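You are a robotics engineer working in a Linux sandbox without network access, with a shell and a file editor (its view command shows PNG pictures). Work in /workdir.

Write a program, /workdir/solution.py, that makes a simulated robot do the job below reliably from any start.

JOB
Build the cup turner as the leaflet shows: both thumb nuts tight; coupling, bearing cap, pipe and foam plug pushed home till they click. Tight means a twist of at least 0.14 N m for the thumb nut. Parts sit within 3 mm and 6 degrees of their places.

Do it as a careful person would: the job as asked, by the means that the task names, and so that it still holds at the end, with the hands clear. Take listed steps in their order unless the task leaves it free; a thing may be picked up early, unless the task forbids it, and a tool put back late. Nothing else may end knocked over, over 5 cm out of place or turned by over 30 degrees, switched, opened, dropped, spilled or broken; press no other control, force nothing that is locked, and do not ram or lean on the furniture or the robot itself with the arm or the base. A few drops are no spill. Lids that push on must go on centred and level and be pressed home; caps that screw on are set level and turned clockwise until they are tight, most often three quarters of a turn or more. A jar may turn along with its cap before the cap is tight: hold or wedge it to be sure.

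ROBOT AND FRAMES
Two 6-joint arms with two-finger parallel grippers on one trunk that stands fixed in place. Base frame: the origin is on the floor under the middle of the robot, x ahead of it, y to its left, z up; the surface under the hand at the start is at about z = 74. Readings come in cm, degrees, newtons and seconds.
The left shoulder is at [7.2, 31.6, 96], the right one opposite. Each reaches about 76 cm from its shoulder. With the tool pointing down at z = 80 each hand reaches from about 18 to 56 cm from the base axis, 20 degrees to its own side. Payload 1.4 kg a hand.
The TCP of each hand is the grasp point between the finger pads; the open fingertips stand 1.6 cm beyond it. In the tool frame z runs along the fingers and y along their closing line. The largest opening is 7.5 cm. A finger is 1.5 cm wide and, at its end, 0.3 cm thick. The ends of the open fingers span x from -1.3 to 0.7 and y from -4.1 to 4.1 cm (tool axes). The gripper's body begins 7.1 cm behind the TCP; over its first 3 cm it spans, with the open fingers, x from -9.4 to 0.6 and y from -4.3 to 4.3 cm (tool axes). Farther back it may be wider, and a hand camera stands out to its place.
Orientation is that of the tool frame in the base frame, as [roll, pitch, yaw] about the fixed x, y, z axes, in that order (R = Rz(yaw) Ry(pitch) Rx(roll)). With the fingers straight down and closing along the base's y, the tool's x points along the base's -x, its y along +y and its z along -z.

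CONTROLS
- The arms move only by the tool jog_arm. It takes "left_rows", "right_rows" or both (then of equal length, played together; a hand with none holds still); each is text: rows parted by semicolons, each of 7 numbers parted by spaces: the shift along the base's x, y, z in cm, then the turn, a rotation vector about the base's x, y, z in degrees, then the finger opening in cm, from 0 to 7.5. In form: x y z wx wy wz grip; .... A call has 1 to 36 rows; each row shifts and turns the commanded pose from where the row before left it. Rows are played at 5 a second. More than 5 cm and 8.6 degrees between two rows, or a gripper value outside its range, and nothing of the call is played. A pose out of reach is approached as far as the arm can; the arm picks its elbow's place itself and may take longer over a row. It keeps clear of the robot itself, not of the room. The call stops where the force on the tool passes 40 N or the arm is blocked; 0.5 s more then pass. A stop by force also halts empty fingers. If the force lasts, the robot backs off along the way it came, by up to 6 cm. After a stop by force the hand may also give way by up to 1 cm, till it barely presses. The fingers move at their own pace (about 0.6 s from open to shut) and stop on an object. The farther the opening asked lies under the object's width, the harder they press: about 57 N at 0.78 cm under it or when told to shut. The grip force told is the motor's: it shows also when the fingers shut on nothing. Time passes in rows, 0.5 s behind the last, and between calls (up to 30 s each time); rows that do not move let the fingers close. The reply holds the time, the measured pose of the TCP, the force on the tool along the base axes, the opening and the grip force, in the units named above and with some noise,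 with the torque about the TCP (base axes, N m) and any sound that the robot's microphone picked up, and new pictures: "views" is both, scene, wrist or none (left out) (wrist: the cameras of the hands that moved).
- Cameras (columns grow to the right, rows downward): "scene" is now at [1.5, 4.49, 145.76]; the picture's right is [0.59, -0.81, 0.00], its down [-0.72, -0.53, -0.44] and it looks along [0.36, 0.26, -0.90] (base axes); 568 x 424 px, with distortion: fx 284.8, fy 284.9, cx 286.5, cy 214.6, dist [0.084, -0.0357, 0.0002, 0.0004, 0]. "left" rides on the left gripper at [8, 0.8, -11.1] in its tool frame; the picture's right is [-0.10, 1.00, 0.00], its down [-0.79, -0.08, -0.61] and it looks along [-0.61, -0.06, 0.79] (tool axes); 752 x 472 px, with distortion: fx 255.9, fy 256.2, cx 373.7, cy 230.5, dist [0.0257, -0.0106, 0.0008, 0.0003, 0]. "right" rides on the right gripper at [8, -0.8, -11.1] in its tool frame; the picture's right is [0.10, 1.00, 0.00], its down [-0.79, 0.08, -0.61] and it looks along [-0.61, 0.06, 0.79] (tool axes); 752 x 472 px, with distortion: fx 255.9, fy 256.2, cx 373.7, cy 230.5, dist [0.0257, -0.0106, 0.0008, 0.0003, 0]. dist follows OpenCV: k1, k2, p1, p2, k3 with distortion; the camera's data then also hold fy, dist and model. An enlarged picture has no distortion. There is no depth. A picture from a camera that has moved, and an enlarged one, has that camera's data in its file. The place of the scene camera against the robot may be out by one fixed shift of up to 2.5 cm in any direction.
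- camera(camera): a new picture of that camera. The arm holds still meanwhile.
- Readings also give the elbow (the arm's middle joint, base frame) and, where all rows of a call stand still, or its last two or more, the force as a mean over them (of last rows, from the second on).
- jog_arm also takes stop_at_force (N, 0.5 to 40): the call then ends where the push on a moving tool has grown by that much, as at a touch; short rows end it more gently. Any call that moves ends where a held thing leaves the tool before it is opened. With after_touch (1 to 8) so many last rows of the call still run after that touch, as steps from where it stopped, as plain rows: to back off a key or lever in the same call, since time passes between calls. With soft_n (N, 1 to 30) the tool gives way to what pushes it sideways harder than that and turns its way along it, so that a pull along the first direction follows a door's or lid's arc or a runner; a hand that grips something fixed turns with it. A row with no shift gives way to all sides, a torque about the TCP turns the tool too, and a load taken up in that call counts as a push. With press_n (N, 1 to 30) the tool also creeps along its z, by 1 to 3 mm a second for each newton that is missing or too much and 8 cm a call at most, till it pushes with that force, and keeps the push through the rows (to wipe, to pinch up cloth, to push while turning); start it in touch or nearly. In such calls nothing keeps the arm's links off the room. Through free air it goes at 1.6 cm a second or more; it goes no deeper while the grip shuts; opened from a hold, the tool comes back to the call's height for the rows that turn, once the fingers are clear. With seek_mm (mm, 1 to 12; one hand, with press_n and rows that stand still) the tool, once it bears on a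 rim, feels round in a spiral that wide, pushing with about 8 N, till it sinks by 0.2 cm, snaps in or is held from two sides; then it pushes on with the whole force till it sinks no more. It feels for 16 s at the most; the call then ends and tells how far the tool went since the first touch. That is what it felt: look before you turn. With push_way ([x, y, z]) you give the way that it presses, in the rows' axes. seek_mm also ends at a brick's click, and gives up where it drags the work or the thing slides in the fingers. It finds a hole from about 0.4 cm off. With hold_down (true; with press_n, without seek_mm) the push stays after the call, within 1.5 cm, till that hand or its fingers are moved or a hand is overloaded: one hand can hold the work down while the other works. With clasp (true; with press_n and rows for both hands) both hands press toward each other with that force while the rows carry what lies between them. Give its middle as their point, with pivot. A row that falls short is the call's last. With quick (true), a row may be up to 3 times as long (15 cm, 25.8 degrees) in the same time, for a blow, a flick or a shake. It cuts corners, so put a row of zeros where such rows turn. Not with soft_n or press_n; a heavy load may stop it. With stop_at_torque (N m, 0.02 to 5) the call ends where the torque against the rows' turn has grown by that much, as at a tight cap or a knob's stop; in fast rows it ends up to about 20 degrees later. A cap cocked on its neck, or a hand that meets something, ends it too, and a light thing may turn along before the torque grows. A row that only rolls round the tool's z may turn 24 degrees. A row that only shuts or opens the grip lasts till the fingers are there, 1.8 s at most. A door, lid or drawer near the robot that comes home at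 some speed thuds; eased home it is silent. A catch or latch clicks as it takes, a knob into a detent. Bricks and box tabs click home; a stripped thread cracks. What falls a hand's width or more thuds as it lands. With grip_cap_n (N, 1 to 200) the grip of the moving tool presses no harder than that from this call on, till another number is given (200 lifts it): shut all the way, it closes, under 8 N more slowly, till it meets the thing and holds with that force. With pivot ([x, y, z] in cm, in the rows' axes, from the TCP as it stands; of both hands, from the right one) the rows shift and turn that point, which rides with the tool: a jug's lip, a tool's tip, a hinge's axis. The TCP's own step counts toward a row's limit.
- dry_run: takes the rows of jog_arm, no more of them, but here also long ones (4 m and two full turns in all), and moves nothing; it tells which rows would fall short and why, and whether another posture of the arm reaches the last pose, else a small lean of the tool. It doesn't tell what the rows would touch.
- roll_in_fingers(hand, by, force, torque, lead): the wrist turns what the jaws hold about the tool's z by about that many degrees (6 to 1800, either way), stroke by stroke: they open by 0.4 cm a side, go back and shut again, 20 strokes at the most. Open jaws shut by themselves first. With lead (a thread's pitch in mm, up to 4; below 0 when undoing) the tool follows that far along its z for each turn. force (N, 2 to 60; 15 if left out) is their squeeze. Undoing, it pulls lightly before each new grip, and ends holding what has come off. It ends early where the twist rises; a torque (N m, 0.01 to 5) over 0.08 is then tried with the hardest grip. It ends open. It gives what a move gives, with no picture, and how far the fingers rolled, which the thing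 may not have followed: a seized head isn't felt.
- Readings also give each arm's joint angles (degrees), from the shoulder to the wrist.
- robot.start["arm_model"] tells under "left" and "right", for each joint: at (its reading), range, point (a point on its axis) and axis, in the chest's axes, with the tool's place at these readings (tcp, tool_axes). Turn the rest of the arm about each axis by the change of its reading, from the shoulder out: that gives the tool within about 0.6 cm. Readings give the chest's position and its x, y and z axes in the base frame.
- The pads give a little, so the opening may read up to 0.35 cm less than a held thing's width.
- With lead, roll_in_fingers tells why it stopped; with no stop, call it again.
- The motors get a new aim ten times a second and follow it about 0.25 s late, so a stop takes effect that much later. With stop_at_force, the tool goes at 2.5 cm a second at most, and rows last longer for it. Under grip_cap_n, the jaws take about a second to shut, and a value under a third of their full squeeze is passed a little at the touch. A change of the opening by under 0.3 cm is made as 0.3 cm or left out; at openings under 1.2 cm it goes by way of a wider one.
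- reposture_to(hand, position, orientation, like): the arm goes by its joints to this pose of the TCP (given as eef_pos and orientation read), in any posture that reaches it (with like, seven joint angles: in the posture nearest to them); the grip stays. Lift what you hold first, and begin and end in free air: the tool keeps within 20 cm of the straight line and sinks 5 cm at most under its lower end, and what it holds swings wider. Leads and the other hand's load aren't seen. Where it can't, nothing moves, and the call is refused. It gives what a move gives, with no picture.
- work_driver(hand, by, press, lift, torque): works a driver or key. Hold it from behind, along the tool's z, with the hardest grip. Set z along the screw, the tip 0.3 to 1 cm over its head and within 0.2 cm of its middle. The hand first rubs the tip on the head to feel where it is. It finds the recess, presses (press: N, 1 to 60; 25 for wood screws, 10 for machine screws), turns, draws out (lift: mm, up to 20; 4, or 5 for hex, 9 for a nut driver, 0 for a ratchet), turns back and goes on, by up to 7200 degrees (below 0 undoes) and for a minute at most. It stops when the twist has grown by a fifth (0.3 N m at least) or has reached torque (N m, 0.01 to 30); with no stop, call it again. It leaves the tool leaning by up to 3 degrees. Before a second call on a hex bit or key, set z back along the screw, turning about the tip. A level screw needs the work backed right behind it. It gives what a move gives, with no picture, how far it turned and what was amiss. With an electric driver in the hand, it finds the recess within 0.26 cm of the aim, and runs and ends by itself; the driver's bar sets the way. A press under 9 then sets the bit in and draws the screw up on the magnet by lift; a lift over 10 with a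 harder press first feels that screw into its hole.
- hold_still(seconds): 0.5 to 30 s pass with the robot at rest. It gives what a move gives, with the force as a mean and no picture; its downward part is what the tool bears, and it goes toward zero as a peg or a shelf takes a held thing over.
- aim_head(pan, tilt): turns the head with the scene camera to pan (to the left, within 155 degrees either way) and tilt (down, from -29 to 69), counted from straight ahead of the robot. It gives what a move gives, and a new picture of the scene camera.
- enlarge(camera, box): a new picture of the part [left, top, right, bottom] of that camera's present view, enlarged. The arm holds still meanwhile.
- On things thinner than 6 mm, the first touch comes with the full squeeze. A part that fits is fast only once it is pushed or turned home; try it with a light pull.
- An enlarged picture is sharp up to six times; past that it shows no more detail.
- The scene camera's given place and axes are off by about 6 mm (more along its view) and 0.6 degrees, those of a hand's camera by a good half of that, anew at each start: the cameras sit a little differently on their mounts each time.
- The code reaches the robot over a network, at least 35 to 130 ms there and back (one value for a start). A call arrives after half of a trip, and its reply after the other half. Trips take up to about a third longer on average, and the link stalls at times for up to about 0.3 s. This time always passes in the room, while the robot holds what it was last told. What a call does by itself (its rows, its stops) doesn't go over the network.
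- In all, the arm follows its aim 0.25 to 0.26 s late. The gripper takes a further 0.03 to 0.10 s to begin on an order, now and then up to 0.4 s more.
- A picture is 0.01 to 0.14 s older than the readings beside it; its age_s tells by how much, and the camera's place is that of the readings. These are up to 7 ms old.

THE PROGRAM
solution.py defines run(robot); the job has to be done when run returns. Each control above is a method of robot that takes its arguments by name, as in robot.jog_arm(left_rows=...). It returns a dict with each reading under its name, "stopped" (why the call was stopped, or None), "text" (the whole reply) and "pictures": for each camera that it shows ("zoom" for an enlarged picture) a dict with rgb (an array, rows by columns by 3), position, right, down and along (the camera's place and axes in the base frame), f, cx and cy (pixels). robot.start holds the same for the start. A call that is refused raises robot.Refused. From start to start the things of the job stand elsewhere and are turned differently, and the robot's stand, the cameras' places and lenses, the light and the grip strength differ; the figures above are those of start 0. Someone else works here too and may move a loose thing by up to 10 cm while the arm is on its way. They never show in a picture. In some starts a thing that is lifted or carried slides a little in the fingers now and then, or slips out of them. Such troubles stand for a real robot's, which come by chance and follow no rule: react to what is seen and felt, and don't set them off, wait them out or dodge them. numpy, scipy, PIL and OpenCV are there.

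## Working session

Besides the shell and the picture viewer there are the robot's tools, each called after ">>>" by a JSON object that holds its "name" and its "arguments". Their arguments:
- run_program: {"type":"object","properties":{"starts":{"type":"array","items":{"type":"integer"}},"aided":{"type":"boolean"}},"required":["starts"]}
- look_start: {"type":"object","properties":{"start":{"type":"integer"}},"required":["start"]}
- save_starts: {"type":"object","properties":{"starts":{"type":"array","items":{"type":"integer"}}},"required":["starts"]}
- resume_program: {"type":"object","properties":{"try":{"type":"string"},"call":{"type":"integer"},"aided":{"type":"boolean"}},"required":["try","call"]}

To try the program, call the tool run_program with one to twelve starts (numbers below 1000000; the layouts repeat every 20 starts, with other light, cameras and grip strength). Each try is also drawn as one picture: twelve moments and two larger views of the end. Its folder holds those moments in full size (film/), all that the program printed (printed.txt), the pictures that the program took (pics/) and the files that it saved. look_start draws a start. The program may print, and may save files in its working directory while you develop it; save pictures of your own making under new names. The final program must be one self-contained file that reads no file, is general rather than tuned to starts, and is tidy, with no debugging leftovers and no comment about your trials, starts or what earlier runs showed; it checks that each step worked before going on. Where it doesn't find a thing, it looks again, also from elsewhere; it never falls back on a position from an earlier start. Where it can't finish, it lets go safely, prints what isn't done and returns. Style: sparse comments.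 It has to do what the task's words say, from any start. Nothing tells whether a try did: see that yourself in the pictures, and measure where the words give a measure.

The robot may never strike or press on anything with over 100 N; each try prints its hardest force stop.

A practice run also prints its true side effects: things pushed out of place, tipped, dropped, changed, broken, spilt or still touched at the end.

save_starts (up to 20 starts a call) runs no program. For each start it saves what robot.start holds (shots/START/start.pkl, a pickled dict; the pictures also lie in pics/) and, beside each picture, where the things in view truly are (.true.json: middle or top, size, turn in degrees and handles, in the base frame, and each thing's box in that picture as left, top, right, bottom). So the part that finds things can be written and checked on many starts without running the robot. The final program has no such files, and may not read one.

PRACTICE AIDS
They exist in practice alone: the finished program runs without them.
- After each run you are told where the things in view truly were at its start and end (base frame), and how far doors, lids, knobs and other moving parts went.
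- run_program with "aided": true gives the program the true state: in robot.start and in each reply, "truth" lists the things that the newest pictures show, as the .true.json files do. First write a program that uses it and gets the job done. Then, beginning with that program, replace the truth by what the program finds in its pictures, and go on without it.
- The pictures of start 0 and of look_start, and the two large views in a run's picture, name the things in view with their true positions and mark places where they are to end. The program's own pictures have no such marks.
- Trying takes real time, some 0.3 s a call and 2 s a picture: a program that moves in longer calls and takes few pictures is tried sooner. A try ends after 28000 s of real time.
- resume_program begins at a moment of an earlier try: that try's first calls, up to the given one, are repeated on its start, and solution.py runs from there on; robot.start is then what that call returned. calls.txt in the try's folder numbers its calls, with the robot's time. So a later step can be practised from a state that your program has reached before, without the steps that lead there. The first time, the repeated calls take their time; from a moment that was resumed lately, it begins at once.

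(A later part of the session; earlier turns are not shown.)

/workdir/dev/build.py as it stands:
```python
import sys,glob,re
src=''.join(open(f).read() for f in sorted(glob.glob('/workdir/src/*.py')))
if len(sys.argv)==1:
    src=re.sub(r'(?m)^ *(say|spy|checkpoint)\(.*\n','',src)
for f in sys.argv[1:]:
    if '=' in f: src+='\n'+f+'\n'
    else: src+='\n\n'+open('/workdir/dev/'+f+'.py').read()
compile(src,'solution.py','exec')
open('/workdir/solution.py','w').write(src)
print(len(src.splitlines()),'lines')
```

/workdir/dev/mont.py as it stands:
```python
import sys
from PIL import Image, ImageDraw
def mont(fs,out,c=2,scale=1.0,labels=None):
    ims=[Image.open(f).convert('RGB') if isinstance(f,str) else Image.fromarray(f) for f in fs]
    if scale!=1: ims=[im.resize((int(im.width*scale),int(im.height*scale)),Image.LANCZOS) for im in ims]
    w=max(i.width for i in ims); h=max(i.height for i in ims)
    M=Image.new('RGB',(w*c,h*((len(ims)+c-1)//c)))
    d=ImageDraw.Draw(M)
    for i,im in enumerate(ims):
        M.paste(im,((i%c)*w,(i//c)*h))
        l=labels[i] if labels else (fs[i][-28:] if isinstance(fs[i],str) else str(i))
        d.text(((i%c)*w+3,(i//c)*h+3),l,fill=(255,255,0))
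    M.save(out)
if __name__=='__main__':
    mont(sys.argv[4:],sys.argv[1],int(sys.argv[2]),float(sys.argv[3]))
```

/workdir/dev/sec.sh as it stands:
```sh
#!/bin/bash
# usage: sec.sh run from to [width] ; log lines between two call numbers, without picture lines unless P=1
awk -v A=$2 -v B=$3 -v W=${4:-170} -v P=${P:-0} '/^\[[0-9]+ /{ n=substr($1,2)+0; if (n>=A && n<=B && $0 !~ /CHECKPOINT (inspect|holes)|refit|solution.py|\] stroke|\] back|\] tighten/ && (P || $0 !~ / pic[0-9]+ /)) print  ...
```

```bash
cd /workdir && cat src/hh_find.py
```

```text
# ---------------------------------------------------------------- finding things

# Range of hue, and the saturation from which it counts
HUES = {'wood': (28, 90, 0.22), 'brown': (26, 64, 0.3), 'gold': (26, 100, 0.22), 'red': (-12, 29, 0.45),
        'pink': (-58, -14, 0.14), 'green': (115, 165, 0.35), 'blue': (-178, -120, 0.4)}
PLAN = np.stack(np.meshgrid(np.arange(8, 80, 0.25), np.arange(-56, 96, 0.25), indexing='ij'), -1)
Find = namedtuple('Find', 'merit likeness support T state')


def paint(pic, colour):
    """How much each pixel looks like that colour; what is grey can only be told by its sharp edges."""
    light = pic.light - pic.node.cast
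    a, b, value = light[..., 0] - light[..., 1], light[..., 1] - light[..., 2], light.mean(2)
    saturation = np.hypot(a, b)
    if colour in HUES:
        low, high, least = HUES[colour]
        off = np.abs(wrap(np.arctan2(b, a) / RAD - (low + high) / 2)) - (high - low) / 2
        return np.clip(0.5 - off / 10, 0, 1) * np.clip(2 * saturation / least - 1.3, 0, 1)
    if colour == 'print':
        bright = cv2.dilate(value, np.ones((9, 9), np.uint8))
        ink = np.minimum((bright - value) / 0.25, 1) * (bright > np.percentile(value, 65))
        return np.minimum(2 * cv2.blur(ink, (9, 9)), 1)
    if colour == 'dark':
        return np.clip(np.percentile(value, 75) - value, 0, 0.9) / 0.7
    plain = cv2.erode(np.clip(2.5 - saturation / 0.14, 0, 1), np.ones((3, 3), np.uint8))
    return np.clip(np.abs(value - cv2.GaussianBlur(value, (0, 0), 1.5)) / 0.04 - 0.3, 0, 1) * plain


def outline(pic, item):
    corners = apply(inv(pic.node.T) @ item.node.T @ item.offset, item.mesh.corners)
    corners = corners[corners[:, 2] > 0.5]
    return cv2.convexHull(np.clip(pic.pixels(corners), -9999, 9999).round().astype(np.int32)) if len(corners) else None


def contrast_scores(colour, free, pixels, reach):
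    """Mean of the colour map within an outline, less that just around it, for every shift of up to reach."""
    pixels = np.clip(pixels, -200, 950)
    rim = int(np.ptp(pixels, axis=0).max() / 14) + 2
    low = np.floor(pixels.min(0)).astype(int) - rim - 1
    size = np.ceil(pixels.max(0)).astype(int) + rim + 2 - low
    inner = np.zeros(size[::-1], np.float32)
    cv2.fillConvexPoly(inner, cv2.convexHull(np.round(pixels - low).astype(np.int32)), 1)
    outer = cv2.dilate(inner, np.ones((2 * rim + 1,) * 2, np.uint8)) - inner
    colour, free = (cv2.warpAffine(m, np.c_[np.eye(2), reach - low], tuple((size + 2 * reach).tolist()))
                    for m in (colour, free))
    inside, around = (cv2.matchTemplate(colour * free, m, cv2.TM_CCORR)
                      / np.maximum(cv2.matchTemplate(free, m, cv2.TM_CCORR), 0.4 * m.sum()) for m in (inner, outer))
    return inside - around


class Finder(Mover):
    def top_of(self, support):
        return support.T[2, 3] + (0 if support is self.table else support.shape.top)

    def under(self, thing, point, margin):
        """What a thing at that point may lie on."""
        depths = {s: (s.shape.mesh.corners.max(0) - np.abs(apply(inv(s.T), point)))[:2].min()
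                  for s in self.supports() if thing.name in SEATS}
        found = [support for support, depth in depths.items() if depth > -margin]
        return found + ([self.table] if max(depths.values(), default=-9) < margin else [])

    def free_pixels(self, thing, pic):
        """The pixels that nothing else accounts for."""
        free = np.ones(pic.rgb.shape[:2], np.float32)
        for item in self.items():
            hull = outline(pic, item)
            if item.node is not thing and hull is not None:
                if thing.name not in SEATS or item.node not in self.supports():
                    cv2.fillConvexPoly(free, hull, 0)
                    cv2.polylines(free, [hull], True, 0, 3)
                elif thing.shape.colour == 'grey':
                    for x, y in Track(pic, item, [], 2).pixels.round().astype(int).tolist():
                        cv2.circle(free, (x, y), 4, 0, -1)
        return free

    def anchors(self, thing, pic, near=None):
        """Points where the thing may be, the likeliest first."""
        size, level = thing.shape.blob, self.table.T[2, 3] + thing.shape.level
        step = max(1, int(size / 2))
        plan = PLAN[::step, ::step]
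        local = apply(inv(pic.node.T), np.dstack([plan, np.full(plan.shape[:2], level)]))
        pixels = pic.pixels(local).astype(np.float32)
        pixels[norm(local[..., :2], axis=2) > 1.8 * local[..., 2]] = -9
        free, colour, base = self.free_pixels(thing, pic), paint(pic, thing.shape.colour), self.things['base']
        hull = outline(pic, base.item) if base.known and thing is not base else None
        if hull is not None and thing.shape.colour in ('wood', 'brown', 'gold'):
            colour *= cv2.fillConvexPoly(np.ones_like(colour), hull, 0.3)
        free, colour = (cv2.remap(m, pixels, None, cv2.INTER_LINEAR) for m in (free, colour * free))
        sigma = 4 * size / step
        narrow, wide = (cv2.GaussianBlur(colour, (0, 0), s) / np.maximum(cv2.GaussianBlur(free, (0, 0), s), 0.6)
                        for s in (0.5 * sigma, 1.5 * sigma))
        blob = (narrow - wide) * (3 if thing.shape.colour == 'grey' else 1)
        tops = (blob >= cv2.dilate(blob, np.ones((2 * int(sigma) + 1,) * 2, np.uint8))) & (blob > 0.08)
        tops &= self.in_bounds(thing, plan)
        if near is not None:
            blob *= 0.3 + 0.7 * np.exp(-(norm(plan - near[:2], axis=2) / 16) ** 2)
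        spots, marks = plan[tops], blob[tops]
        return [np.r_[spots[k], level] for k in np.argsort(-marks)[:4] if marks[k] > 0.3 * marks.max()]

    def in_bounds(self, thing, points):
        low, high = self.span() if thing.name in SEATS else (-50, 85)
        front = self.front() - 6 if thing.name in SEATS else 12
        return (points[..., 1] > low) & (points[..., 1] < high) & (points[..., 0] > front) & (points[..., 0] < 78)

    def guesses(self, thing, pic, point, lies):
        """Poses near a point at which the thing's edges and colour show, the best few."""
        shape = thing.shape
        scale = pic.f[0] / apply(inv(pic.node.T), point)[2]
        shrink = max(1.0, shape.mesh.radius * scale / 26)
        maps, reach = pic.edge_maps(shrink), int((0.7 * shape.blob + 0.5) * scale / shrink) + 2
        colour, free = (cv2.resize(m, maps[0].shape[::-1], interpolation=cv2.INTER_AREA)
                        for m in (paint(pic, shape.colour), self.free_pixels(thing, pic)))
        maps, floors = [m * (0.3 + 0.7 * free) for m in maps], [s.item for s in self.supports() if shape.sunk]
        pixel, found, kept = pic.project(point), [], []
        for support in self.under(thing, pic.on_level(pixel, self.table.T[2, 3] + 2.5), 2.5):
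            top = self.top_of(support)
            for lie in lies:
                mark = apply(lie, shape.painted.mean(0))
                T = shifted(lie, pic.on_level(pixel, top + mark[2]) - mark)
                track = Track(pic, Item(shape.mesh, Node(local=T)), floors, 4 * shrink)
                if track.count < 8:
                    continue
                scores = shift_scores(maps, (track.pixels + 0.5) / shrink - 0.5, track.layers(), reach)
                if shape.colour != 'grey':
                    corners = (pic.project(apply(T, shape.painted)) + 0.5) / shrink - 0.5
                    scores += 0.3 * contrast_scores(colour, free, corners, reach)
                score, shift = peak(scores)
                T = shifted(lie, pic.on_level(pixel + shift * shrink, top + mark[2]) - mark)
                if support in self.under(thing, T[:3, 3], 0.8):
                    found.append((score, support, T))
        found.sort(key=lambda f: -f[0])
        for score, support, T in found:
            close = [U for s, U in kept if s is support and norm((U - T)[:3, 3]) < 0.4 * shape.blob]
            if len(kept) < 7 and score > 0.6 * found[0][0] and (not close or shape.apart(T, close) >= 25):
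                kept.append((support, T))
        return kept

    def trials(self, thing, pic, guesses, teller=None):
        """Fits the thing to the picture from each guess, and lists the outcomes by merit; the belief stays as it is."""
        shape, belief, loose = thing.shape, self.belief, 0.3 + 0.05 * thing.shape.mesh.radius
        colour, free = paint(pic, shape.colour), self.free_pixels(thing, pic)
        before, was, finds = belief.state(), (thing.parent, thing.known), []
        for support, T in guesses:
            aslant = shape.slant(T) > 7
            sigma = (loose, loose, 0.5, 12, 12, 8) if aslant else (loose, loose, 0.08, 1, 1, 5)
            self.deposit(thing, support, T, sigma, teller or pic.node)
            reach = np.clip(0.12 * shape.mesh.radius * pic.f[0] / norm((T - pic.node.T)[:3, 3]), 5, 14)
            odds, count = agreement(belief.fit(pic, [thing.item], self.items(), reach))
            if aslant:
                sight = thing.T[:3, 3] - pic.node.T[:3, 3]
                T = shifted(thing.T, sight * (self.top_of(support) - thing.corners()[:, 2].min()) / sight[2])
                belief.restore(before)
                self.deposit(thing, support, T, (loose, loose, 0.15, 7, 7, 7), pic.node)
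                odds, count = agreement(belief.fit(pic, [thing.item], self.items(), reach))
            whole = Track(pic, thing.item, [s.item for s in self.supports() if shape.sunk], clip=False).count
            if count > max(14, 0.4 * whole):
                contrast = contrast_scores(colour, free, pic.project(apply(thing.T, shape.painted)), 0)[0, 0]
                odds -= 0.07 * aslant
                likeness = odds + (0.3 if shape.colour in ('grey', 'print') else 0.5 * contrast)
                finds.append(Find((odds - 0.3) * count, likeness, support, thing.T, belief.state()))
            belief.restore(before)
        thing.parent, thing.known = was
        return sorted(finds, key=lambda f: -f.merit)

    def adopt(self, thing, find):
        thing.parent, thing.known = find.support, True
        self.belief.restore(find.state)

    def zoom(self, camera, thing, point):
        return self.picture(camera, point + (1.1 * thing.shape.mesh.radius + 1) * CUBE * (1, 1, 0.3))

    def recognise(self, thing, camera, point):
        """Takes the thing to be where the camera shows it near the point, if it does."""
        shape, pic = thing.shape, self.zoom(camera, thing, point)
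        enough = 0.72 if thing.name in SEATS and shape.colour != 'grey' else 0.85
        finds = self.trials(thing, pic, self.guesses(thing, pic, point, shape.lies))
        if thing.name in SEATS and 0 < enough - max((f.likeness for f in finds), default=0) < 0.15:
            finds = self.trials(thing, pic, self.guesses(thing, pic, point, shape.leans))
        say('   ', thing.name, point[:2], [(f.merit, f.likeness) for f in finds[:3]])
        best = next((f for f in finds if f.likeness > enough), None)
        if best:
            self.adopt(thing, best)
            thing.doubtful = thing.name in SEATS or shape.colour == 'dark' and best.likeness < 1.1
        return best

    def find_in_holder(self, thing, camera, wide):
        kit, boards = HOLDERS[thing.name], self.boards()
        frames = [(board, board.kit[1]) for board in boards if board.kit and board.kit[0] is kit]
        frames = frames or [(board, flip) for board in boards if not board.kit for flip in HALF_TURN]
        for board, flip in frames:
            T, middle = board.T @ flip @ pose(kit[thing.name]), thing.shape.mesh.middle
            if thing.known or not self.in_view(camera, apply(T, middle), thing.shape.mesh.radius, 0.8):
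                continue
            if board.kit or any(f.likeness > 0.6 for f in self.trials(thing, wide, [(board, T)], board)):
                turned = T @ pose(middle) @ HALF_TURN[1] @ pose(-middle)
                finds = self.trials(thing, self.zoom(camera, thing, T[:3, 3]), [(board, T), (board, turned)], board)
                say('   ', thing.name, 'holder', T[:2, 3], [(f.merit, f.likeness) for f in finds[:3]])
                best = max(finds, key=lambda f: f.likeness + 0.08 * f.T[:3, 0] @ T[:3, 0], default=None)
                if best and best.likeness > (0.68 if board.kit else 0.85):
                    self.adopt(thing, best)
                    board.kit, board.doubtful = (kit, flip), False

    def scan(self, camera, things, near=None, anywhere=True, spurned=()):
        """Seeks the things in the camera's present view."""
        wide = self.picture(camera)
        self.register(wide)
        for thing in things:
            if thing.name in HOLDERS and not thing.known:
                self.find_in_holder(thing, camera, wide)
            if not thing.known and (anywhere or thing.name not in HOLDERS):
                for point in self.anchors(thing, wide, near):
                    fresh = all(shape is not thing.shape or norm((point - p)[:2]) > 2 for shape, p in spurned)
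                    if fresh and self.recognise(thing, camera, point):
                        break

    def look_at(self, target, distance, slope, axis=Z, sights=(), point=None, taken=()):
        """Brings a hand camera to see a thing or a point, along the axis if it can, and not along earlier sights."""
        point = target.middle() if point is None else point
        turns = (about(2, np.arange(-180, 180, 20))[:, None] @ about(1, 180 - np.arange(-15, 46, 15))).reshape(-1, 4, 4)
        options = []
        for arm, far, off in itertools.product(self.arms, (1, 1.25, 1.6), (22, 33, 43)):
            ray = far * distance * (rot(-off * Y) @ Z)
            poses = shifted(turns, point - turns[:, :3, :3] @ (arm.camera.local[:3, 3] + ray))
            sight, ease, q = unit(turns[:, :3, :3] @ ray), arm.ease(poses), arm.readings_for(poses)
            cost = ((angle(sight, -Z) - slope) / 12) ** 2 + 6 * far + 12 / np.maximum(ease, 1)
            cost += norm(q - arm.q, axis=1) / 150 - 4 * np.abs(unit(sight * (1, 1, 0)) @ axis)
            for earlier in sights:
                cost += 6 * np.maximum(1 - angle(sight, earlier) / 60, 0)
            options += [(cost[k], arm, q[k], sight[k]) for k in np.flatnonzero(ease > 4) if not arm.held]
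        rooms = {arm: self.room(arm, (self.other(arm),) * (not self.other(arm).held), taken) for arm in self.arms}
        screens = [thing.item for thing in self.known() if thing is not target] + [self.plate]
        screens += [item for arm in self.arms if arm.held for item in self.arm_items(arm)]
        for _, arm, q, sight in sorted(options, key=lambda option: option[0]):
            eye = arm.forward(arm.true(q)) @ arm.camera.local
            covered = hidden(eye, screens, apply(inv(eye), point + 0.8 * (CUBE + Z))).mean() > 0.3
            if not covered and self.clearance(arm, rooms[arm], q, arm.hand_balls(WIDEST)) > 2.3:
                self.park(self.other(arm))
                self.travel(arm, q, WIDEST)
                return arm.side, sight
        raise Trouble('no camera can get a view')

    def rivals(self, thing, pic, point, earlier):
        """The ways in which the thing may lie, each with its merit over all pictures so far."""
        shape, found, rivals = thing.shape, [], []
        for merit, find in earlier:
            lie = pose((0, 0, find.T[2, 3] - self.top_of(find.support)), find.T[:3, :3])
            finds = self.trials(thing, pic, self.guesses(thing, pic, point, [lie]))
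            found += [(merit + f.merit, f) for f in finds[:1]]
        credit = min((merit for merit, _ in earlier), default=0) / 2
        lies = [shape.lies, shape.leans] if thing.name in SEATS else [shape.lies]
        finds = self.trials(thing, pic, [guess for ways in lies for guess in self.guesses(thing, pic, point, ways)])
        found += [(credit + f.merit, f) for f in finds if f.likeness > 0.65]
        for merit, find in sorted(found, key=lambda rival: -rival[0]):
            if all(shape.apart(find.T, f.T) > 12 for _, f in rivals):
                rivals.append((merit, find))
        return rivals[:4]

    def inspect(self, thing):
        """Settles from close by how a loose thing lies; forgets it if it is not there."""
        shape, point = thing.shape, apply(thing.T, thing.shape.painted.mean(0))
        axis = thing.T[:3, 0 if thing.name in HOLDERS else 2] * (1, 1, 0)
        sights, rivals, best = [], [], None
        thing.doubtful = False
        while len(sights) < 2:
            thing.known = True
            camera, sight = self.look_at(thing, 21 + shape.mesh.radius, 45, axis, sights)
            sights.append(sight)
            thing.known = False
            wide = self.picture(camera)
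            self.register(wide)
            near = [p for p in self.anchors(thing, wide, point) if norm(np.cross(p - point, sight)) < 2.5]
            aim = near[0] if near and shape.colour != 'grey' else point
            pic = self.zoom(camera, thing, aim)
            spy('inspect', self, thing, pic, aim)
            rivals = self.rivals(thing, pic, aim, rivals)
            say('    inspect', thing.name, sight, [(m, f.likeness, nm(f.support), int(angle(f.T[:3, 2], Z)), int(shape.slant(f.T))) for m, f in rivals])
            if rivals:
                merit, best = rivals[0]
                if best.likeness > 0.9 and all(m < 0.7 * merit for m, _ in rivals[1:]):
                    break
        if rivals and best.likeness > 0.76:
            self.adopt(thing, best)

    def outlooks(self, near):
        """Brings one camera after another to a new view of the work, and names it."""
        sights = {}
        for _ in range(3):
            low, high = self.span()
            middle = np.array([38, (low + high - 3) / 2, 76])
            spots = [board.T[:3, 3] for board in self.boards()] if len(self.boards()) > 1 else []
            spots += [middle + (dx, dy, 0) for dx in (-8, 10) for dy in (30, -30, 0)]
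            for k, spot in enumerate([near] * (near is not None) + [None] + spots):
                if spot is None:
                    for arm in self.arms:
                        self.park(arm)
                    self.aim_head(middle)
                    yield 'scene'
                    continue
                try:
                    camera, sight = self.look_at(None, 36, 22 + 12 * len(sights.setdefault(k, [])), Z, sights[k], spot)
                except Trouble:
                    continue
                sights[k].append(sight)
                yield camera

    def confirm(self, thing):
        """Whether a thing that was found from afar is really there."""
        if thing.known and thing.doubtful:
            try:
                self.inspect(thing)
            except Trouble:
                thing.known = True
        return thing.known

    def search(self, things, near=None, views=15):
        """Looks from one place after another till the things are found."""
        spurned = []
        for count, camera in enumerate(itertools.islice(self.outlooks(near), views)):
            say('outlook', count, camera, [nm(t) for t in things if not t.known])
            self.scan(camera, things, near, near is not None or count > 3, spurned)
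            for thing in things:
                if thing.known and not self.confirm(thing) and count % 5 < 4:
                    spurned.append((thing.shape, thing.T[:3, 3]))
            if all(thing.known for thing in things):
                break

    def survey(self):
        """Finds the base, the boards and what stands on them, and takes note of the small parts that lie about."""
        things = list(self.things.values())
        self.scan('scene', things[:1])
        self.search([thing for thing in things if thing.name in HOLDERS or thing.name not in SEATS])
        for camera in itertools.islice(self.outlooks(None), 3):
            self.scan(camera, things)
            if all(thing.known for thing in things):
                break
```

```bash
cd /workdir && sed -n 1,99p src/f_scene.py; python dev/build.py hooks t8 MAXT=7 MAXS=900; cat dev/t8.py
```

```text
# ---------------------------------------------------------------- the scene, and looking at it

class Thing(Node):
    def __init__(self, name, shape):
        super().__init__()
        self.name, self.shape, self.item = name, shape, Item(shape.mesh, self)
        self.known = self.doubtful = self.fitted = False
        self.kit, self.twins = None, shape.twins

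    def corners(self):
        return apply(self.T, self.shape.mesh.corners)

    def middle(self):
        return apply(self.T, self.shape.mesh.middle)

    def placed(self):
        return self.known and (not isinstance(self.parent, Thing) or self.parent.placed())

    def play(self, lost=False):
        """How far it may have given way since it was last seen."""
        if isinstance(self.parent, Arm):
            return np.array([0.3, 0.03, 0.3, 1, 6, 1])
        if self.fitted:
            return np.array([0.08, 0.03, 0.05, 0.3, 2.5, 0.3]) if 'upright' in self.name else spread(0.1, 1.5)
        if 'board' in self.name:
            return np.array([1, 1, 0, 0, 0, 2]) * lost
        return np.array([0.3, 0.3, 0.03, 0.3, 0.3, 12 / self.shape.mesh.radius])


class Scene:
    def __init__(self, robot):
        self.robot, self.belief, self.sounds = robot, Belief(), ''
        self.left, self.right = self.arms = [Arm(robot, side, self.belief) for side in ('left', 'right')]
        self.table = Node(local=pose((35, 20, 74)))
        self.belief.reset(self.table, (0, 0, 0.3, 0.05, 0.05, 0))
        trunk = Node()
        self.belief.reset(trunk, spread(1.2, 0))
        self.head = Node(Node(trunk, camera_pose(robot.start['pictures']['scene'])))
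        self.belief.reset(self.head, spread((0.6, 0.6, 0.9), 0.6))
        self.cameras = {'scene': self.head, 'left': self.left.camera, 'right': self.right.camera}
        self.lenses = {name: Picture(robot.start['pictures'][name], node) for name, node in self.cameras.items()}
        for lens in self.lenses.values():
            lens.balance()
        self.things = {name: Thing(name, shape) for name, shape in make_shapes().items()}
        for thing in self.things.values():
            self.belief.reset(thing, np.zeros(6))
        self.plate = Item(Mesh(box((-10, 16.5), (-43, 43.3), (84, 86))), Node())
        self.limbs = [Mesh(lathe([(0, -3), (r, -3), (r, norm(np.subtract(b, a)) + 3), (0, norm(np.subtract(b, a)) + 3)],
                                 pose(a, between(Z, np.subtract(b, a))), 8)) for _, a, b, r in self.left.links]

    def call(self, name, **arguments):
        try:
            reply = getattr(self.robot, name)(**arguments)
        except self.robot.Refused as refusal:
            raise Trouble(f'the robot refused a call ({refusal})')
        self.sounds += reply.get('heard') or ''
        if 'left_eef_pos' in reply:
            for arm in self.arms:
                arm.read(reply)
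        return reply

    def clicked(self):
        return 'snap' in self.sounds or 'click' in self.sounds

    def known(self):
        return [thing for thing in self.things.values() if thing.placed()]

    def supports(self):
        return [thing for thing in self.known() if thing.shape.top]

    def boards(self):
        return [thing for thing in self.supports() if thing.name != 'base']

    def span(self):
        """How far the place of work reaches to the right and to the left."""
        ys = [board.T[1, 3] for board in self.boards()]
        if len(ys) < 2:
            ys = [self.robot.start[arm.side + '_eef_pos'][1] for arm in self.arms]
        return min(ys) - 24, max(ys) + 27

    def front(self):
        """An x from which on there is sure to be table."""
        return max([board.corners()[:, 0].min() for board in self.boards()], default=18)

    def put(self, thing, parent, T, sigma):
        """Sets the belief about a thing anew; sigma is in the parent's axes."""
        thing.parent, thing.local, thing.known = parent, inv(parent.T) @ T, True
        self.belief.reset(thing, sigma)

    def attach(self, thing, parent, keep, sigma):
        """Lets a thing ride with another node; keep tells which of its six unknowns carry over."""
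        T = thing.T
        J = np.kron(np.eye(2), parent.T[:3, :3].T) @ self.belief.slopes(thing, parent, T[:3, 3])
        self.belief.recast(thing, np.diag(keep) @ J)
        self.belief.loosen(thing, sigma)
        thing.parent, thing.local = parent, inv(parent.T) @ T

3049 lines
def judge(s):
    if 'truth' not in s.robot.start: return
    s.aim_head(s.base.T[:3, 3]); tr = s.call('hold_still', seconds=0.5)['truth']
    b = [t for t in tr if t['name'] == 'turner base'][0]; B = pose((*b['centre'][:2], 74), rot(b['yaw'] * Z)); W = {'base': SAME}; out = []
    for name, seat in SEATS.items():
        W[name] = W[seat.host] @ pose(seat.at); th = s.things[name]; want = apply(W[name], th.shape.mesh.middle)
        ts = [t for t in tr if t['name'].endswith(TN.get(name, name))]
        if not ts: out.append(nm(th) + ':unseen'); continue
        d = min((apply(inv(B), t['centre']) - want for t in ts), key=norm)
        if norm(d) > 0.2: out.append(f'{nm(th)}{d.round(2)}')
    print('JUDGE', ' '.join(out) or 'all within 0.2'); say('JUDGE', out)

def main(robot):
    s = begin(robot, Builder)
    try:
        if not s.done and 'RESUME' not in globals(): s.prepare()
        elif not s.done and globals().get('PREP'):
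            s.survey = lambda: None; s.prepare()
        s.build()
    except Trouble as t:
        say('GAVE UP', t); print('GAVE UP', t)
    finally:
        print(f"t={DEV['t']:.0f}", 'done:', len(s.done), 'troubles:', DEV.get('troubles'))
    s.retire()
    if len(s.done) == 12: judge(s)
```

>>> {"name": "run_program", "arguments": {"starts": [104], "aided": false}}

```text
start 104: the program ran to its end; ended at 903 s after 399 calls; force stops 0; side effects: ct coupling is still touched; picture: runs/063_start104/film.png
truly, at the start (base frame, cm): turner base middle [33.9, 25.3, 75.0], turned -173.0 degrees; motor upright middle [36.6, 69.9, 81.0], turned -90.0 degrees; pipe upright middle [36.6, 62.9, 80.0], turned -90.0 degrees; drip tray middle [21.5, -2.7, 76.7], turned -83.0 degrees; geared motor middle [36.7, 54.8, 79.0], turned 96.0 degrees; clamp bar middle [24.6, 65.0, 76.4], turned 119.0 degrees; bearing bush middle [32.5, -9.9, 77.6], turned -175.0 degrees; thumb nut middle [36.3, 59.6, 76.4], turned 82.0 degrees; thumb nut middle [23.4, 45.8, 74.6], turned -157.0 degrees; shaft coupling middle [31.6, -2.9, 77.1], turned 98.0 degrees; bearing cap middle [29.0, 53.8, 76.4], turned -19.0 degrees; banded pipe middle [39.4, -0.4, 76.8], turned -175.0 degrees; green foam plug middle [30.6, 5.2, 78.6], turned -83.0 degrees; motor parts board middle [30.7, 61.9, 75.4], turned -90.0 degrees; pipe parts board middle [30.0, -1.6, 75.0], turned -83.0 degrees; purple t-shirt middle [35.1, -39.0, 76.8], its own corners (two of the hem, then the upper outer ends) [[33.3, -45.3, 74.2], [42.0, -42.4, 74.2], [44.7, -39.4, 74.1], [26.9, -43.4, 74.1]], the middle of its top edge [37.2, -29.0, 74.2], 20% lying open
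truly, at the end (base frame, cm): turner base middle [34.6, 28.9, 75.0], turned -89.0 degrees; motor upright middle [34.4, 40.4, 81.3], turned -90.0 degrees; pipe upright middle [34.6, 29.4, 80.3], turned -89.0 degrees; drip tray middle [34.7, 20.4, 76.6], turned -89.0 degrees; geared motor middle [34.4, 39.7, 83.6], turned -136.0 degrees; clamp bar middle [34.4, 40.5, 86.6], turned 90.0 degrees; bearing bush middle [32.5, -9.9, 77.6], turned -170.0 degrees; thumb nut middle [38.1, 40.5, 87.8], turned -15.0 degrees; thumb nut middle [30.7, 40.4, 87.8], turned 69.0 degrees; shaft coupling middle [34.4, 33.6, 83.9], turned -162.0 degrees; bearing cap middle [29.0, 53.8, 76.4], turned -95.0 degrees; banded pipe middle [39.4, -0.4, 76.8], turned -170.0 degrees; green foam plug middle [30.6, 5.2, 78.6], turned -83.0 degrees; cup turner leaflet middle [65.6, 33.1, 87.3], turned -98.0 degrees; motor parts board middle [30.6, 61.9, 75.4], turned -90.0 degrees; pipe parts board middle [30.0, -1.6, 75.0], turned -83.0 degrees
t=903 done: 7 troubles: ['66:the base is not where it was']
ll
    if len(DEV.get('troubles', [])) > globals().get('MAXT', 3) or DEV['t'] > globals().get('MAXS', 2500): raise RuntimeError('dev stop')
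                                                                                                          ^^^^^^^^^^^^^^^^^^^^^^^^^^^^^^
RuntimeError: dev stop

done 784s real, cpu 153
```

```bash
cd /workdir && dev/sec.sh 063_start104 0 70 150 | head -70; cd runs/062_start104/pics; python /workdir/dev/mont.py /tmp/m.png 6 0.36 $(ls 0*_zoom.png 10[0-3]_zoom.png | sed -n 2,49p)
```

```text
[2 0s] base [40. 26.] ((99.30 1.14) (34.81 0.90))
[5 16s] outlook 0 scene (leaflet B1 B2 PU MU motor pipe foam coup bush)
[7 16s] leaflet [58. 32.] ((89.69 1.06))
[8 16s] first board [32. 61.] ((29.18 1.04) (25.27 0.97))
[9 16s] second board [35. 82.] ((-7.68 0.28) (-9.39 0.21) (-22.09 0.12))
[10 16s] second board [33.5 -0.5] ((34.18 1.03) (-16.16 0.48))
[11 16s] pipe upright holder [36.96 62.83] ((37.04 0.79) (36.75 0.78))
[12 16s] motor holder [37.06 55.49] ((35.21 0.86) (-13.46 0.47))
[13 16s] pipe holder [40.21 -0.45] ((55.39 0.76) (53.82 1.14))
[14 16s] foam plug holder [31.41 5.12] ((37.00 1.20) (27.37 1.03))
[15 16s] coupling holder [32.52 -2.99] ((17.31 0.81) (12.41 0.79))
[16 16s] bush holder [33.45 -9.92] ((26.98 0.84) (25.97 0.83))
[17 25s] outlook 1 left (PU MU)
[19 25s] pipe upright holder [37.7 63.06] ((75.20 0.98) (74.81 0.98))
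[20 25s] motor upright holder [37.63 70.07] ()
[22 39s] outlook 2 right (MU)
[25 54s] outlook 3 left (MU)
[27 59s] outlook 4 left (MU)
[29 59s] motor upright [33. 68.] ((-7.43 0.36) (-34.01 0.24) (-36.94 0.36))
[30 59s] motor upright [ 73.5 -13.5] ((0.33 0.43) (-4.80 0.42) (-9.53 0.28))
[31 59s] motor upright [29.5 33. ] ((6.15 0.66) (-31.52 0.55) (-40.79 0.40))
[33 81s] outlook 5 right (MU)
[35 81s] motor upright holder [37.68 69.39] ()
[36 81s] motor upright [35. 70.] ((9.13 0.45) (2.38 0.58) (-14.37 0.40))
[37 81s] motor upright [36. 11.5] ((0.62 0.62) (-6.03 0.63) (-7.13 0.54))
[38 81s] motor upright [28. 43.] ((-18.19 0.25) (-18.89 0.27) (-22.20 0.24))
[40 101s] outlook 6 scene (MU)
[42 101s] motor upright holder [37.67 69.39] ((49.02 0.76) (46.06 0.74))
[45 103s] drip tray [20.25 -0.25] ((92.08 1.16) (56.38 1.34))
[46 103s] clamp bar [46. 25.75] ((3.62 0.50) (-8.66 0.39) (-11.53 0.36))
[47 103s] first nut [47.5 31. ] ((-2.36 0.46) (-4.40 0.35) (-5.82 0.38))
[48 103s] first nut [48.5 21.25] ((2.61 0.63) (2.40 0.66) (2.34 0.59))
[49 103s] second nut [47.5 31. ] ((-2.78 0.45) (-4.79 0.34) (-4.93 0.38))
[50 103s] second nut [48.5 21.25] ((4.19 0.68) (2.70 0.67) (2.09 0.59))
[53 122s] bearing cap [30.25 55.25] ((68.94 1.25) (25.75 0.90))
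[54 122s] clamp bar [37.5 58.25] ((-6.02 0.27) (-6.29 0.27) (-7.66 0.25))
[55 122s] first nut [37.5 58.5] ((29.34 1.15) (5.48 0.81) (2.49 0.76))
[56 122s] second nut [11.75 67.25] ((25.12 0.64) (4.40 0.46))
[57 122s] second nut [11.5 60.75] ((-10.94 0.31) (-11.14 0.26) (-11.71 0.23))
[58 122s] second nut [21.75 26.75] ((-13.92 0.27) (-15.79 0.29) (-15.95 0.31))
[59 122s] second nut [21. 19.75] ((20.18 0.68) (13.74 0.51) (-14.29 0.39))
[62 140s] clamp bar [24.5 44.25] ((-4.49 0.29) (-8.32 0.27) (-8.56 0.31))
[63 140s] clamp bar [45.75 26. ] ((42.25 0.90) (34.59 0.84) (34.41 0.84))
[64 140s] second nut [24.5 44. ] ((86.32 1.22) (28.68 0.88) (4.27 0.74))
[64 140s] CHECKPOINT surveyed
[64 140s] base [34.15 24.82] -173.72 10.96 (left 0.00 [34.71 28.69] -90.00)
[66 148s] TROUBLE the base is not where it was
[68 158s] outlook 0 left (base)
[70 158s] base [42. 33.] ((165.21 1.34) (48.17 0.94))
[70 158s] base [36.11 32.9 ] -178.98 32.81 (left 0.00 [34.78 28.6 ] -90.00)
```

View /tmp/m.png

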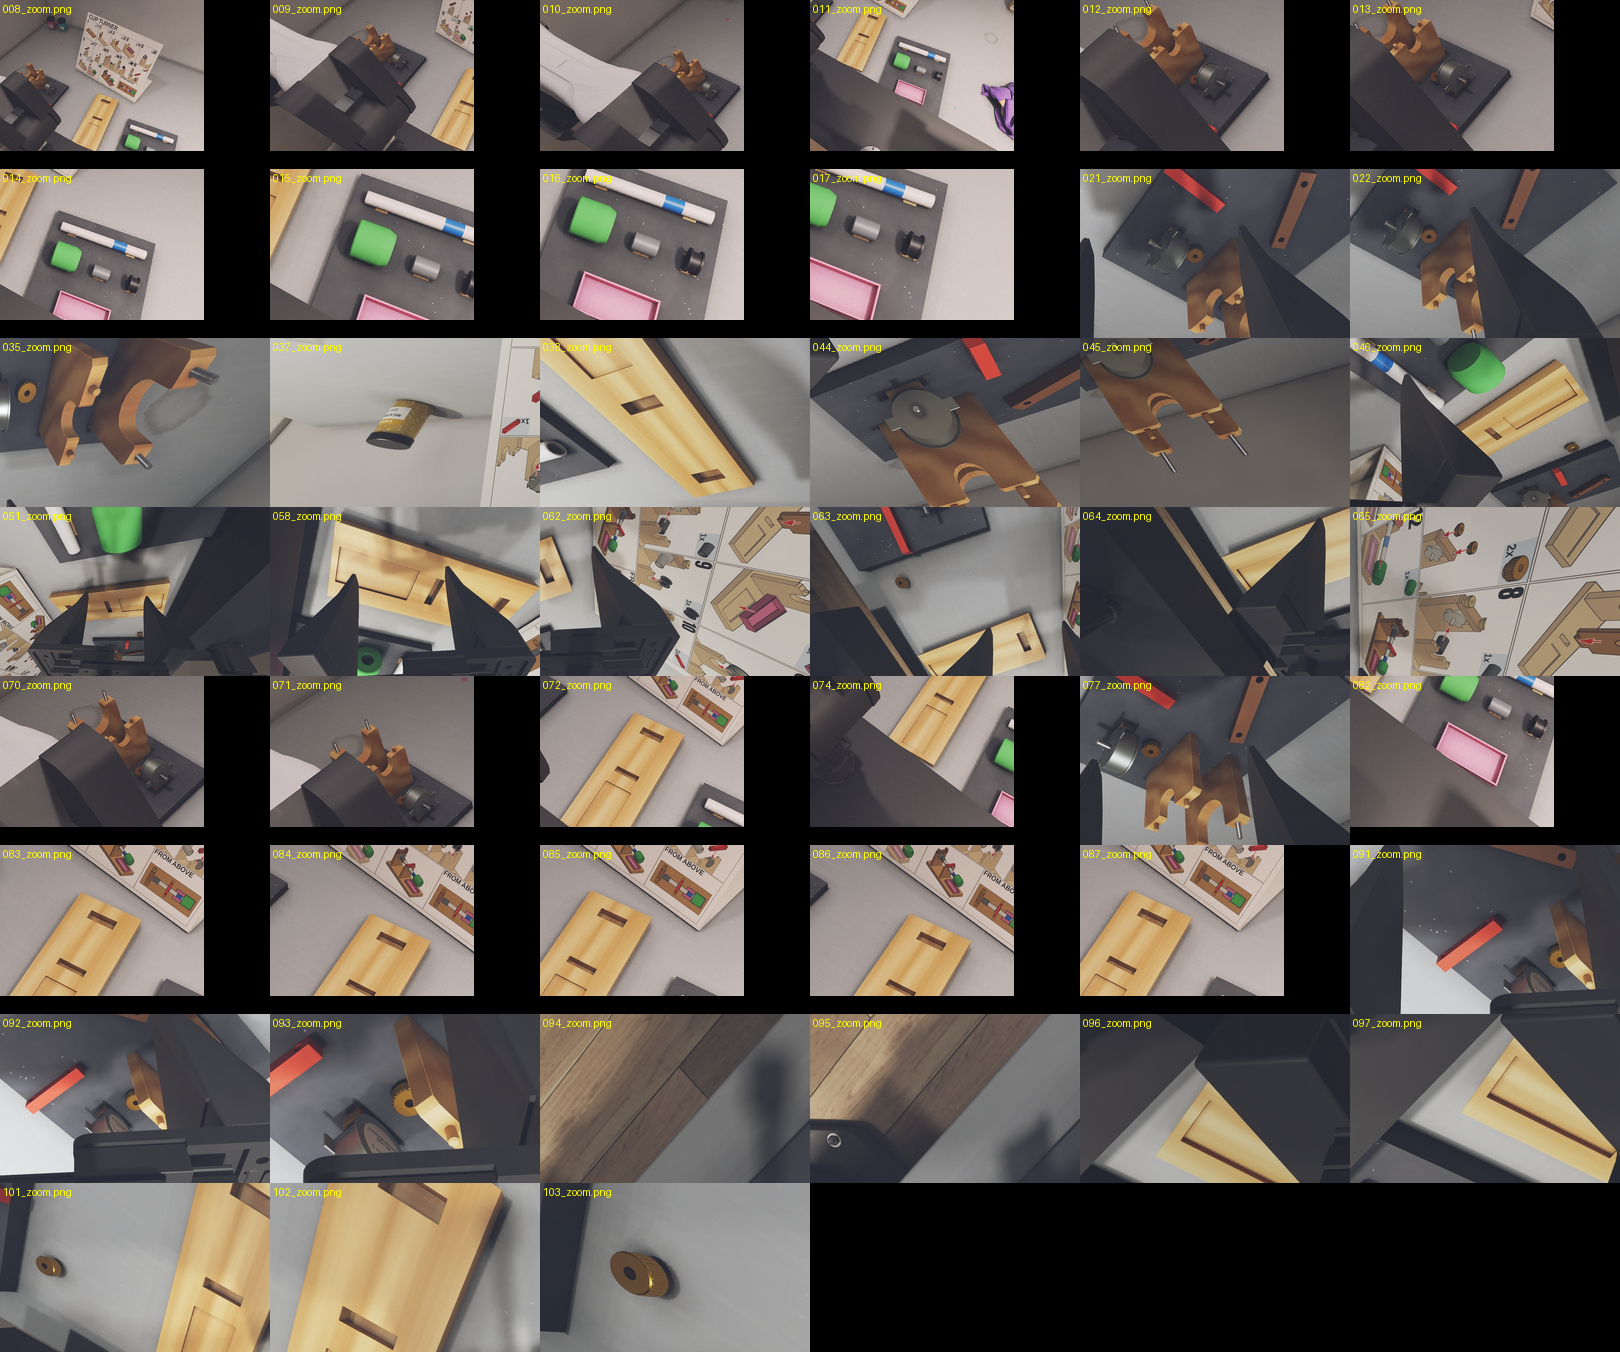

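```bash
cd /workdir && for d in runs/05[78]_start* runs/061_start*; do echo -n "${d:5} "; grep -E "\] lean|JUDGE" $d/log.txt | sed -E 's/^\[[0-9]+ [0-9]+s\] +lean (\S+) (\S+).*/(\1 \2)/; s/^\[[0-9]+ [0-9]+s\] +JUDGE//' | tr '\n' ' ' | sed 's/  */ /g'; echo; done; grep -E "straighten|\] lean" runs/061_start95/log.txt | cut -c1-150
```

```text
057_start40 (-0.23 [-0.08) (-0.21 [-0.06) (-0.20 [-0.05) (-0.16 [-0.02) (bar[-0.23 0.12 -0. ] cap[ 0.2 0.03 -0. ] foam[-0.12 0.08 -0.2 ]) 
057_start42 (-0.30 [-0.) (-0.27 [) (-0.13 [) (PU[0.2 0.1 0.05] n2[-0.2 0.1 -0.05] bush[ 0.3 0.1 -0. ] cap[ 0.3 0.1 -0. ] foam[-0.07 0. -0.2 ]) 
057_start45 (-0.34 [-0.07) (-0.12 [-0.05) (bush[ 0.2 0. -0. ] cap[ 0.2 0. -0. ] foam[-0.07 0. -0.2 ]) 
057_start48 (-0.12 [-0.01) (bar[-0.23 0.08 -0. ] n1[-0.19 0.09 -0.05] foam[-0.04 -0.06 -0.2 ]) 
057_start51 (-0.32 [-0.07) (-0.28 [-0.05) (-0.28 [-0.06) (-0.26 [-0.05) (MU[-0.2 -0. 0.03] motor[-0.32 0.01 -0. ] bar[-0.4 -0.01 -0. ] n1[-0.37 -0.01 0.05] n2[-0.34 -0.01 0.05] coup[-0.27 -0.05 -0. ] bush[ 0.2 -0.11 -0. ] cap[ 0.2 -0.11 -0. ] pipe[-0.27 -0.07 -0.1 ] foam[-0.27 -0.12 -0.2 ]) 
057_start53 (-0.29 [-0.01) (-0.26 [-0.02) (-0.25 [-0.03) (-0.24 [-0.03) (MU[-0.2 0. 0.03] motor[-0.32 0. -0. ] bar[-0.3 -0.1 -0. ] n1[-0.3 0. 0.05] n2[-0.3 0. 0.05] coup[-0.27 0. -0. ] pipe[-0.27 0. -0.1 ] foam[-0.27 0. -0.3 ]) 
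057_start54 (-0.35 [) (-0.20 [) (-0.06 [) (bar[-0.2 0.1 -0. ] bush[ 0.2 0.01 -0. ] cap[ 0.2 0.01 -0. ] foam[-0.07 0.01 -0.2 ]) 
057_start55 (-0.29 [-0.08) (-0.25 [-0.04) (-0.28 [-0.07) (foam[ 0.03 0. -0.2 ]) 
057_start56 (-0.35 [-0.12) (-0.32 [-0.09) (-0.22 [-0.04) (-0.19 [-0.04) (motor[-0.23 -0.07 -0. ] bar[-0.31 -0.12 -0. ] n1[-0.2 -0.11 -0.05] n2[-0.22 -0.12 -0.05] bush[ 0.2 -0.02 -0. ] cap[ 0.2 -0.02 -0. ] foam[-0.16 0.15 -0.2 ]) 
057_start57 (-0.06 [-0.07) (foam[ 0.03 0.2 -0.2 ]) 
057_start59 (-0.34 [-0.07) (PU[0.2 0. 0.05] tray[ 0.11 0.2 -0. ] cap[ 0.3 0. -0. ] foam[ 0.03 0.2 -0.1 ]) 
057_start66 (-0.38 [-0.09) (-0.36 [-0.09) (-0.15 [) (-0.12 [) (bar[-0.26 -0.03 -0. ] n1[-0.24 -0.11 -0.05] bush[ 0.2 -0.03 -0. ] cap[ 0.2 -0.03 -0. ] foam[-0.12 0.1 -0.2 ]) 
058_start61 (-0.26 0.21) (-0.07 0.06) (foam[-0.06 0.03 -0.2 ]) 
058_start62 (-0.29 0.19) (0.01 0.15) (0.17 0.08) (n2[ 0.26 0. -0.05] foam[ 0.13 0.09 -0.2 ]) 
058_start63 (-0.24 0.17) (-0.01 0.04) () 
058_start64 (-0.27 0.11) (-0.07 0.08) (bush[ 0.2 0.01 -0. ] foam[-0.07 0.11 -0.2 ]) 
058_start67 (-0.20 0.20) (0.09 0.06) (foam[ 0.03 0.01 -0.2 ]) 
058_start69 
058_start70 (-0.20 0.20) (-0.01 0.21) (0.05 0.08) (foam[-0.07 -0.01 -0.2 ]) 
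058_start71 (-0.33 0.16) (-0.11 0.02) (foam[-0.07 0.07 -0.2 ]) 
058_start72 (-0.32 0.19) (-0.01 0.07) (foam[-0.05 -0.04 -0.2 ]) 
058_start73 (-0.32 0.17) (-0.01 0.05) (foam[-0.07 0. -0.2 ]) 
058_start78 (-0.23 0.15) (0.17 0.08) (n1[ 0.22 -0.08 -0.05] n2[ 0.24 -0.09 -0.05]) 
058_start79 
061_start64 (-0.21 0.13) (-0.01 0.02) (foam[ 0.03 0. -0.2 ]) 
061_start69 (-0.31 0.19) (-0.08 0.11) (foam[-0.08 -0.02 -0.2 ]) 
061_start80 (-0.16 0.13) (-0.00 0.02) (foam[-0.07 0.1 -0.2 ]) 
061_start85 (-0.31 0.16) (-0.05 0.05) (bar[-0.2 0.1 -0. ] foam[-0.07 0. -0.2 ]) 
061_start86 (-0.07 0.05) (foam[-0.01 0.01 -0.2 ]) 
061_start88 (-0.29 0.05) (-0.07 -0.02) (foam[ 0.05 0.05 -0.2 ]) 
061_start89 (-0.33 0.16) (-0.07 -0.00) (foam[ 0.03 0. -0.2 ]) 
061_start94 (-0.11 0.13) (bar[-0.2 0.1 -0. ] foam[-0.07 0.18 -0.2 ]) 
061_start95 (-0.28 0.19) (-0.01 0.09) () 
061_start96 (-0.22 0.20) (-0.02 -0.05) (bar[-0.01 -0.2 -0. ] foam[ 0.05 0.05 -0.2 ]) 
061_start97 (-0.10 0.01) (foam[-0.07 0.1 -0.2 ]) 
061_start99 (-0.26 0.14) (-0.06 0.05) (foam[-0.07 -0.1 -0.2 ]) 
[792 1914s] lean -0.28 0.19 ([-0.06  0.06  0.   -0.5  -1.7   0.08] [ 0.02  0.06 -0.04 -0.29  1.01 -0.1 ])
[800 1942s] straighten [0. 0.] (-0.07 -0.15) [ 3.2  1.8 -2.5] [-0.7 -1.3  0. ]
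[801 1944s] straighten [0.5 0.5] (0.26 -0.00) [ 1.8  1.7 -2.4] [-1.6 -1.6  0.7]
[810 1968s] lean -0.01 0.09 ([ 0.14  0.03  0.07 -0.21 -1.19  0.36] [ 0.02  0.09 -0.05 -0.07  0.39 -0.18])
```

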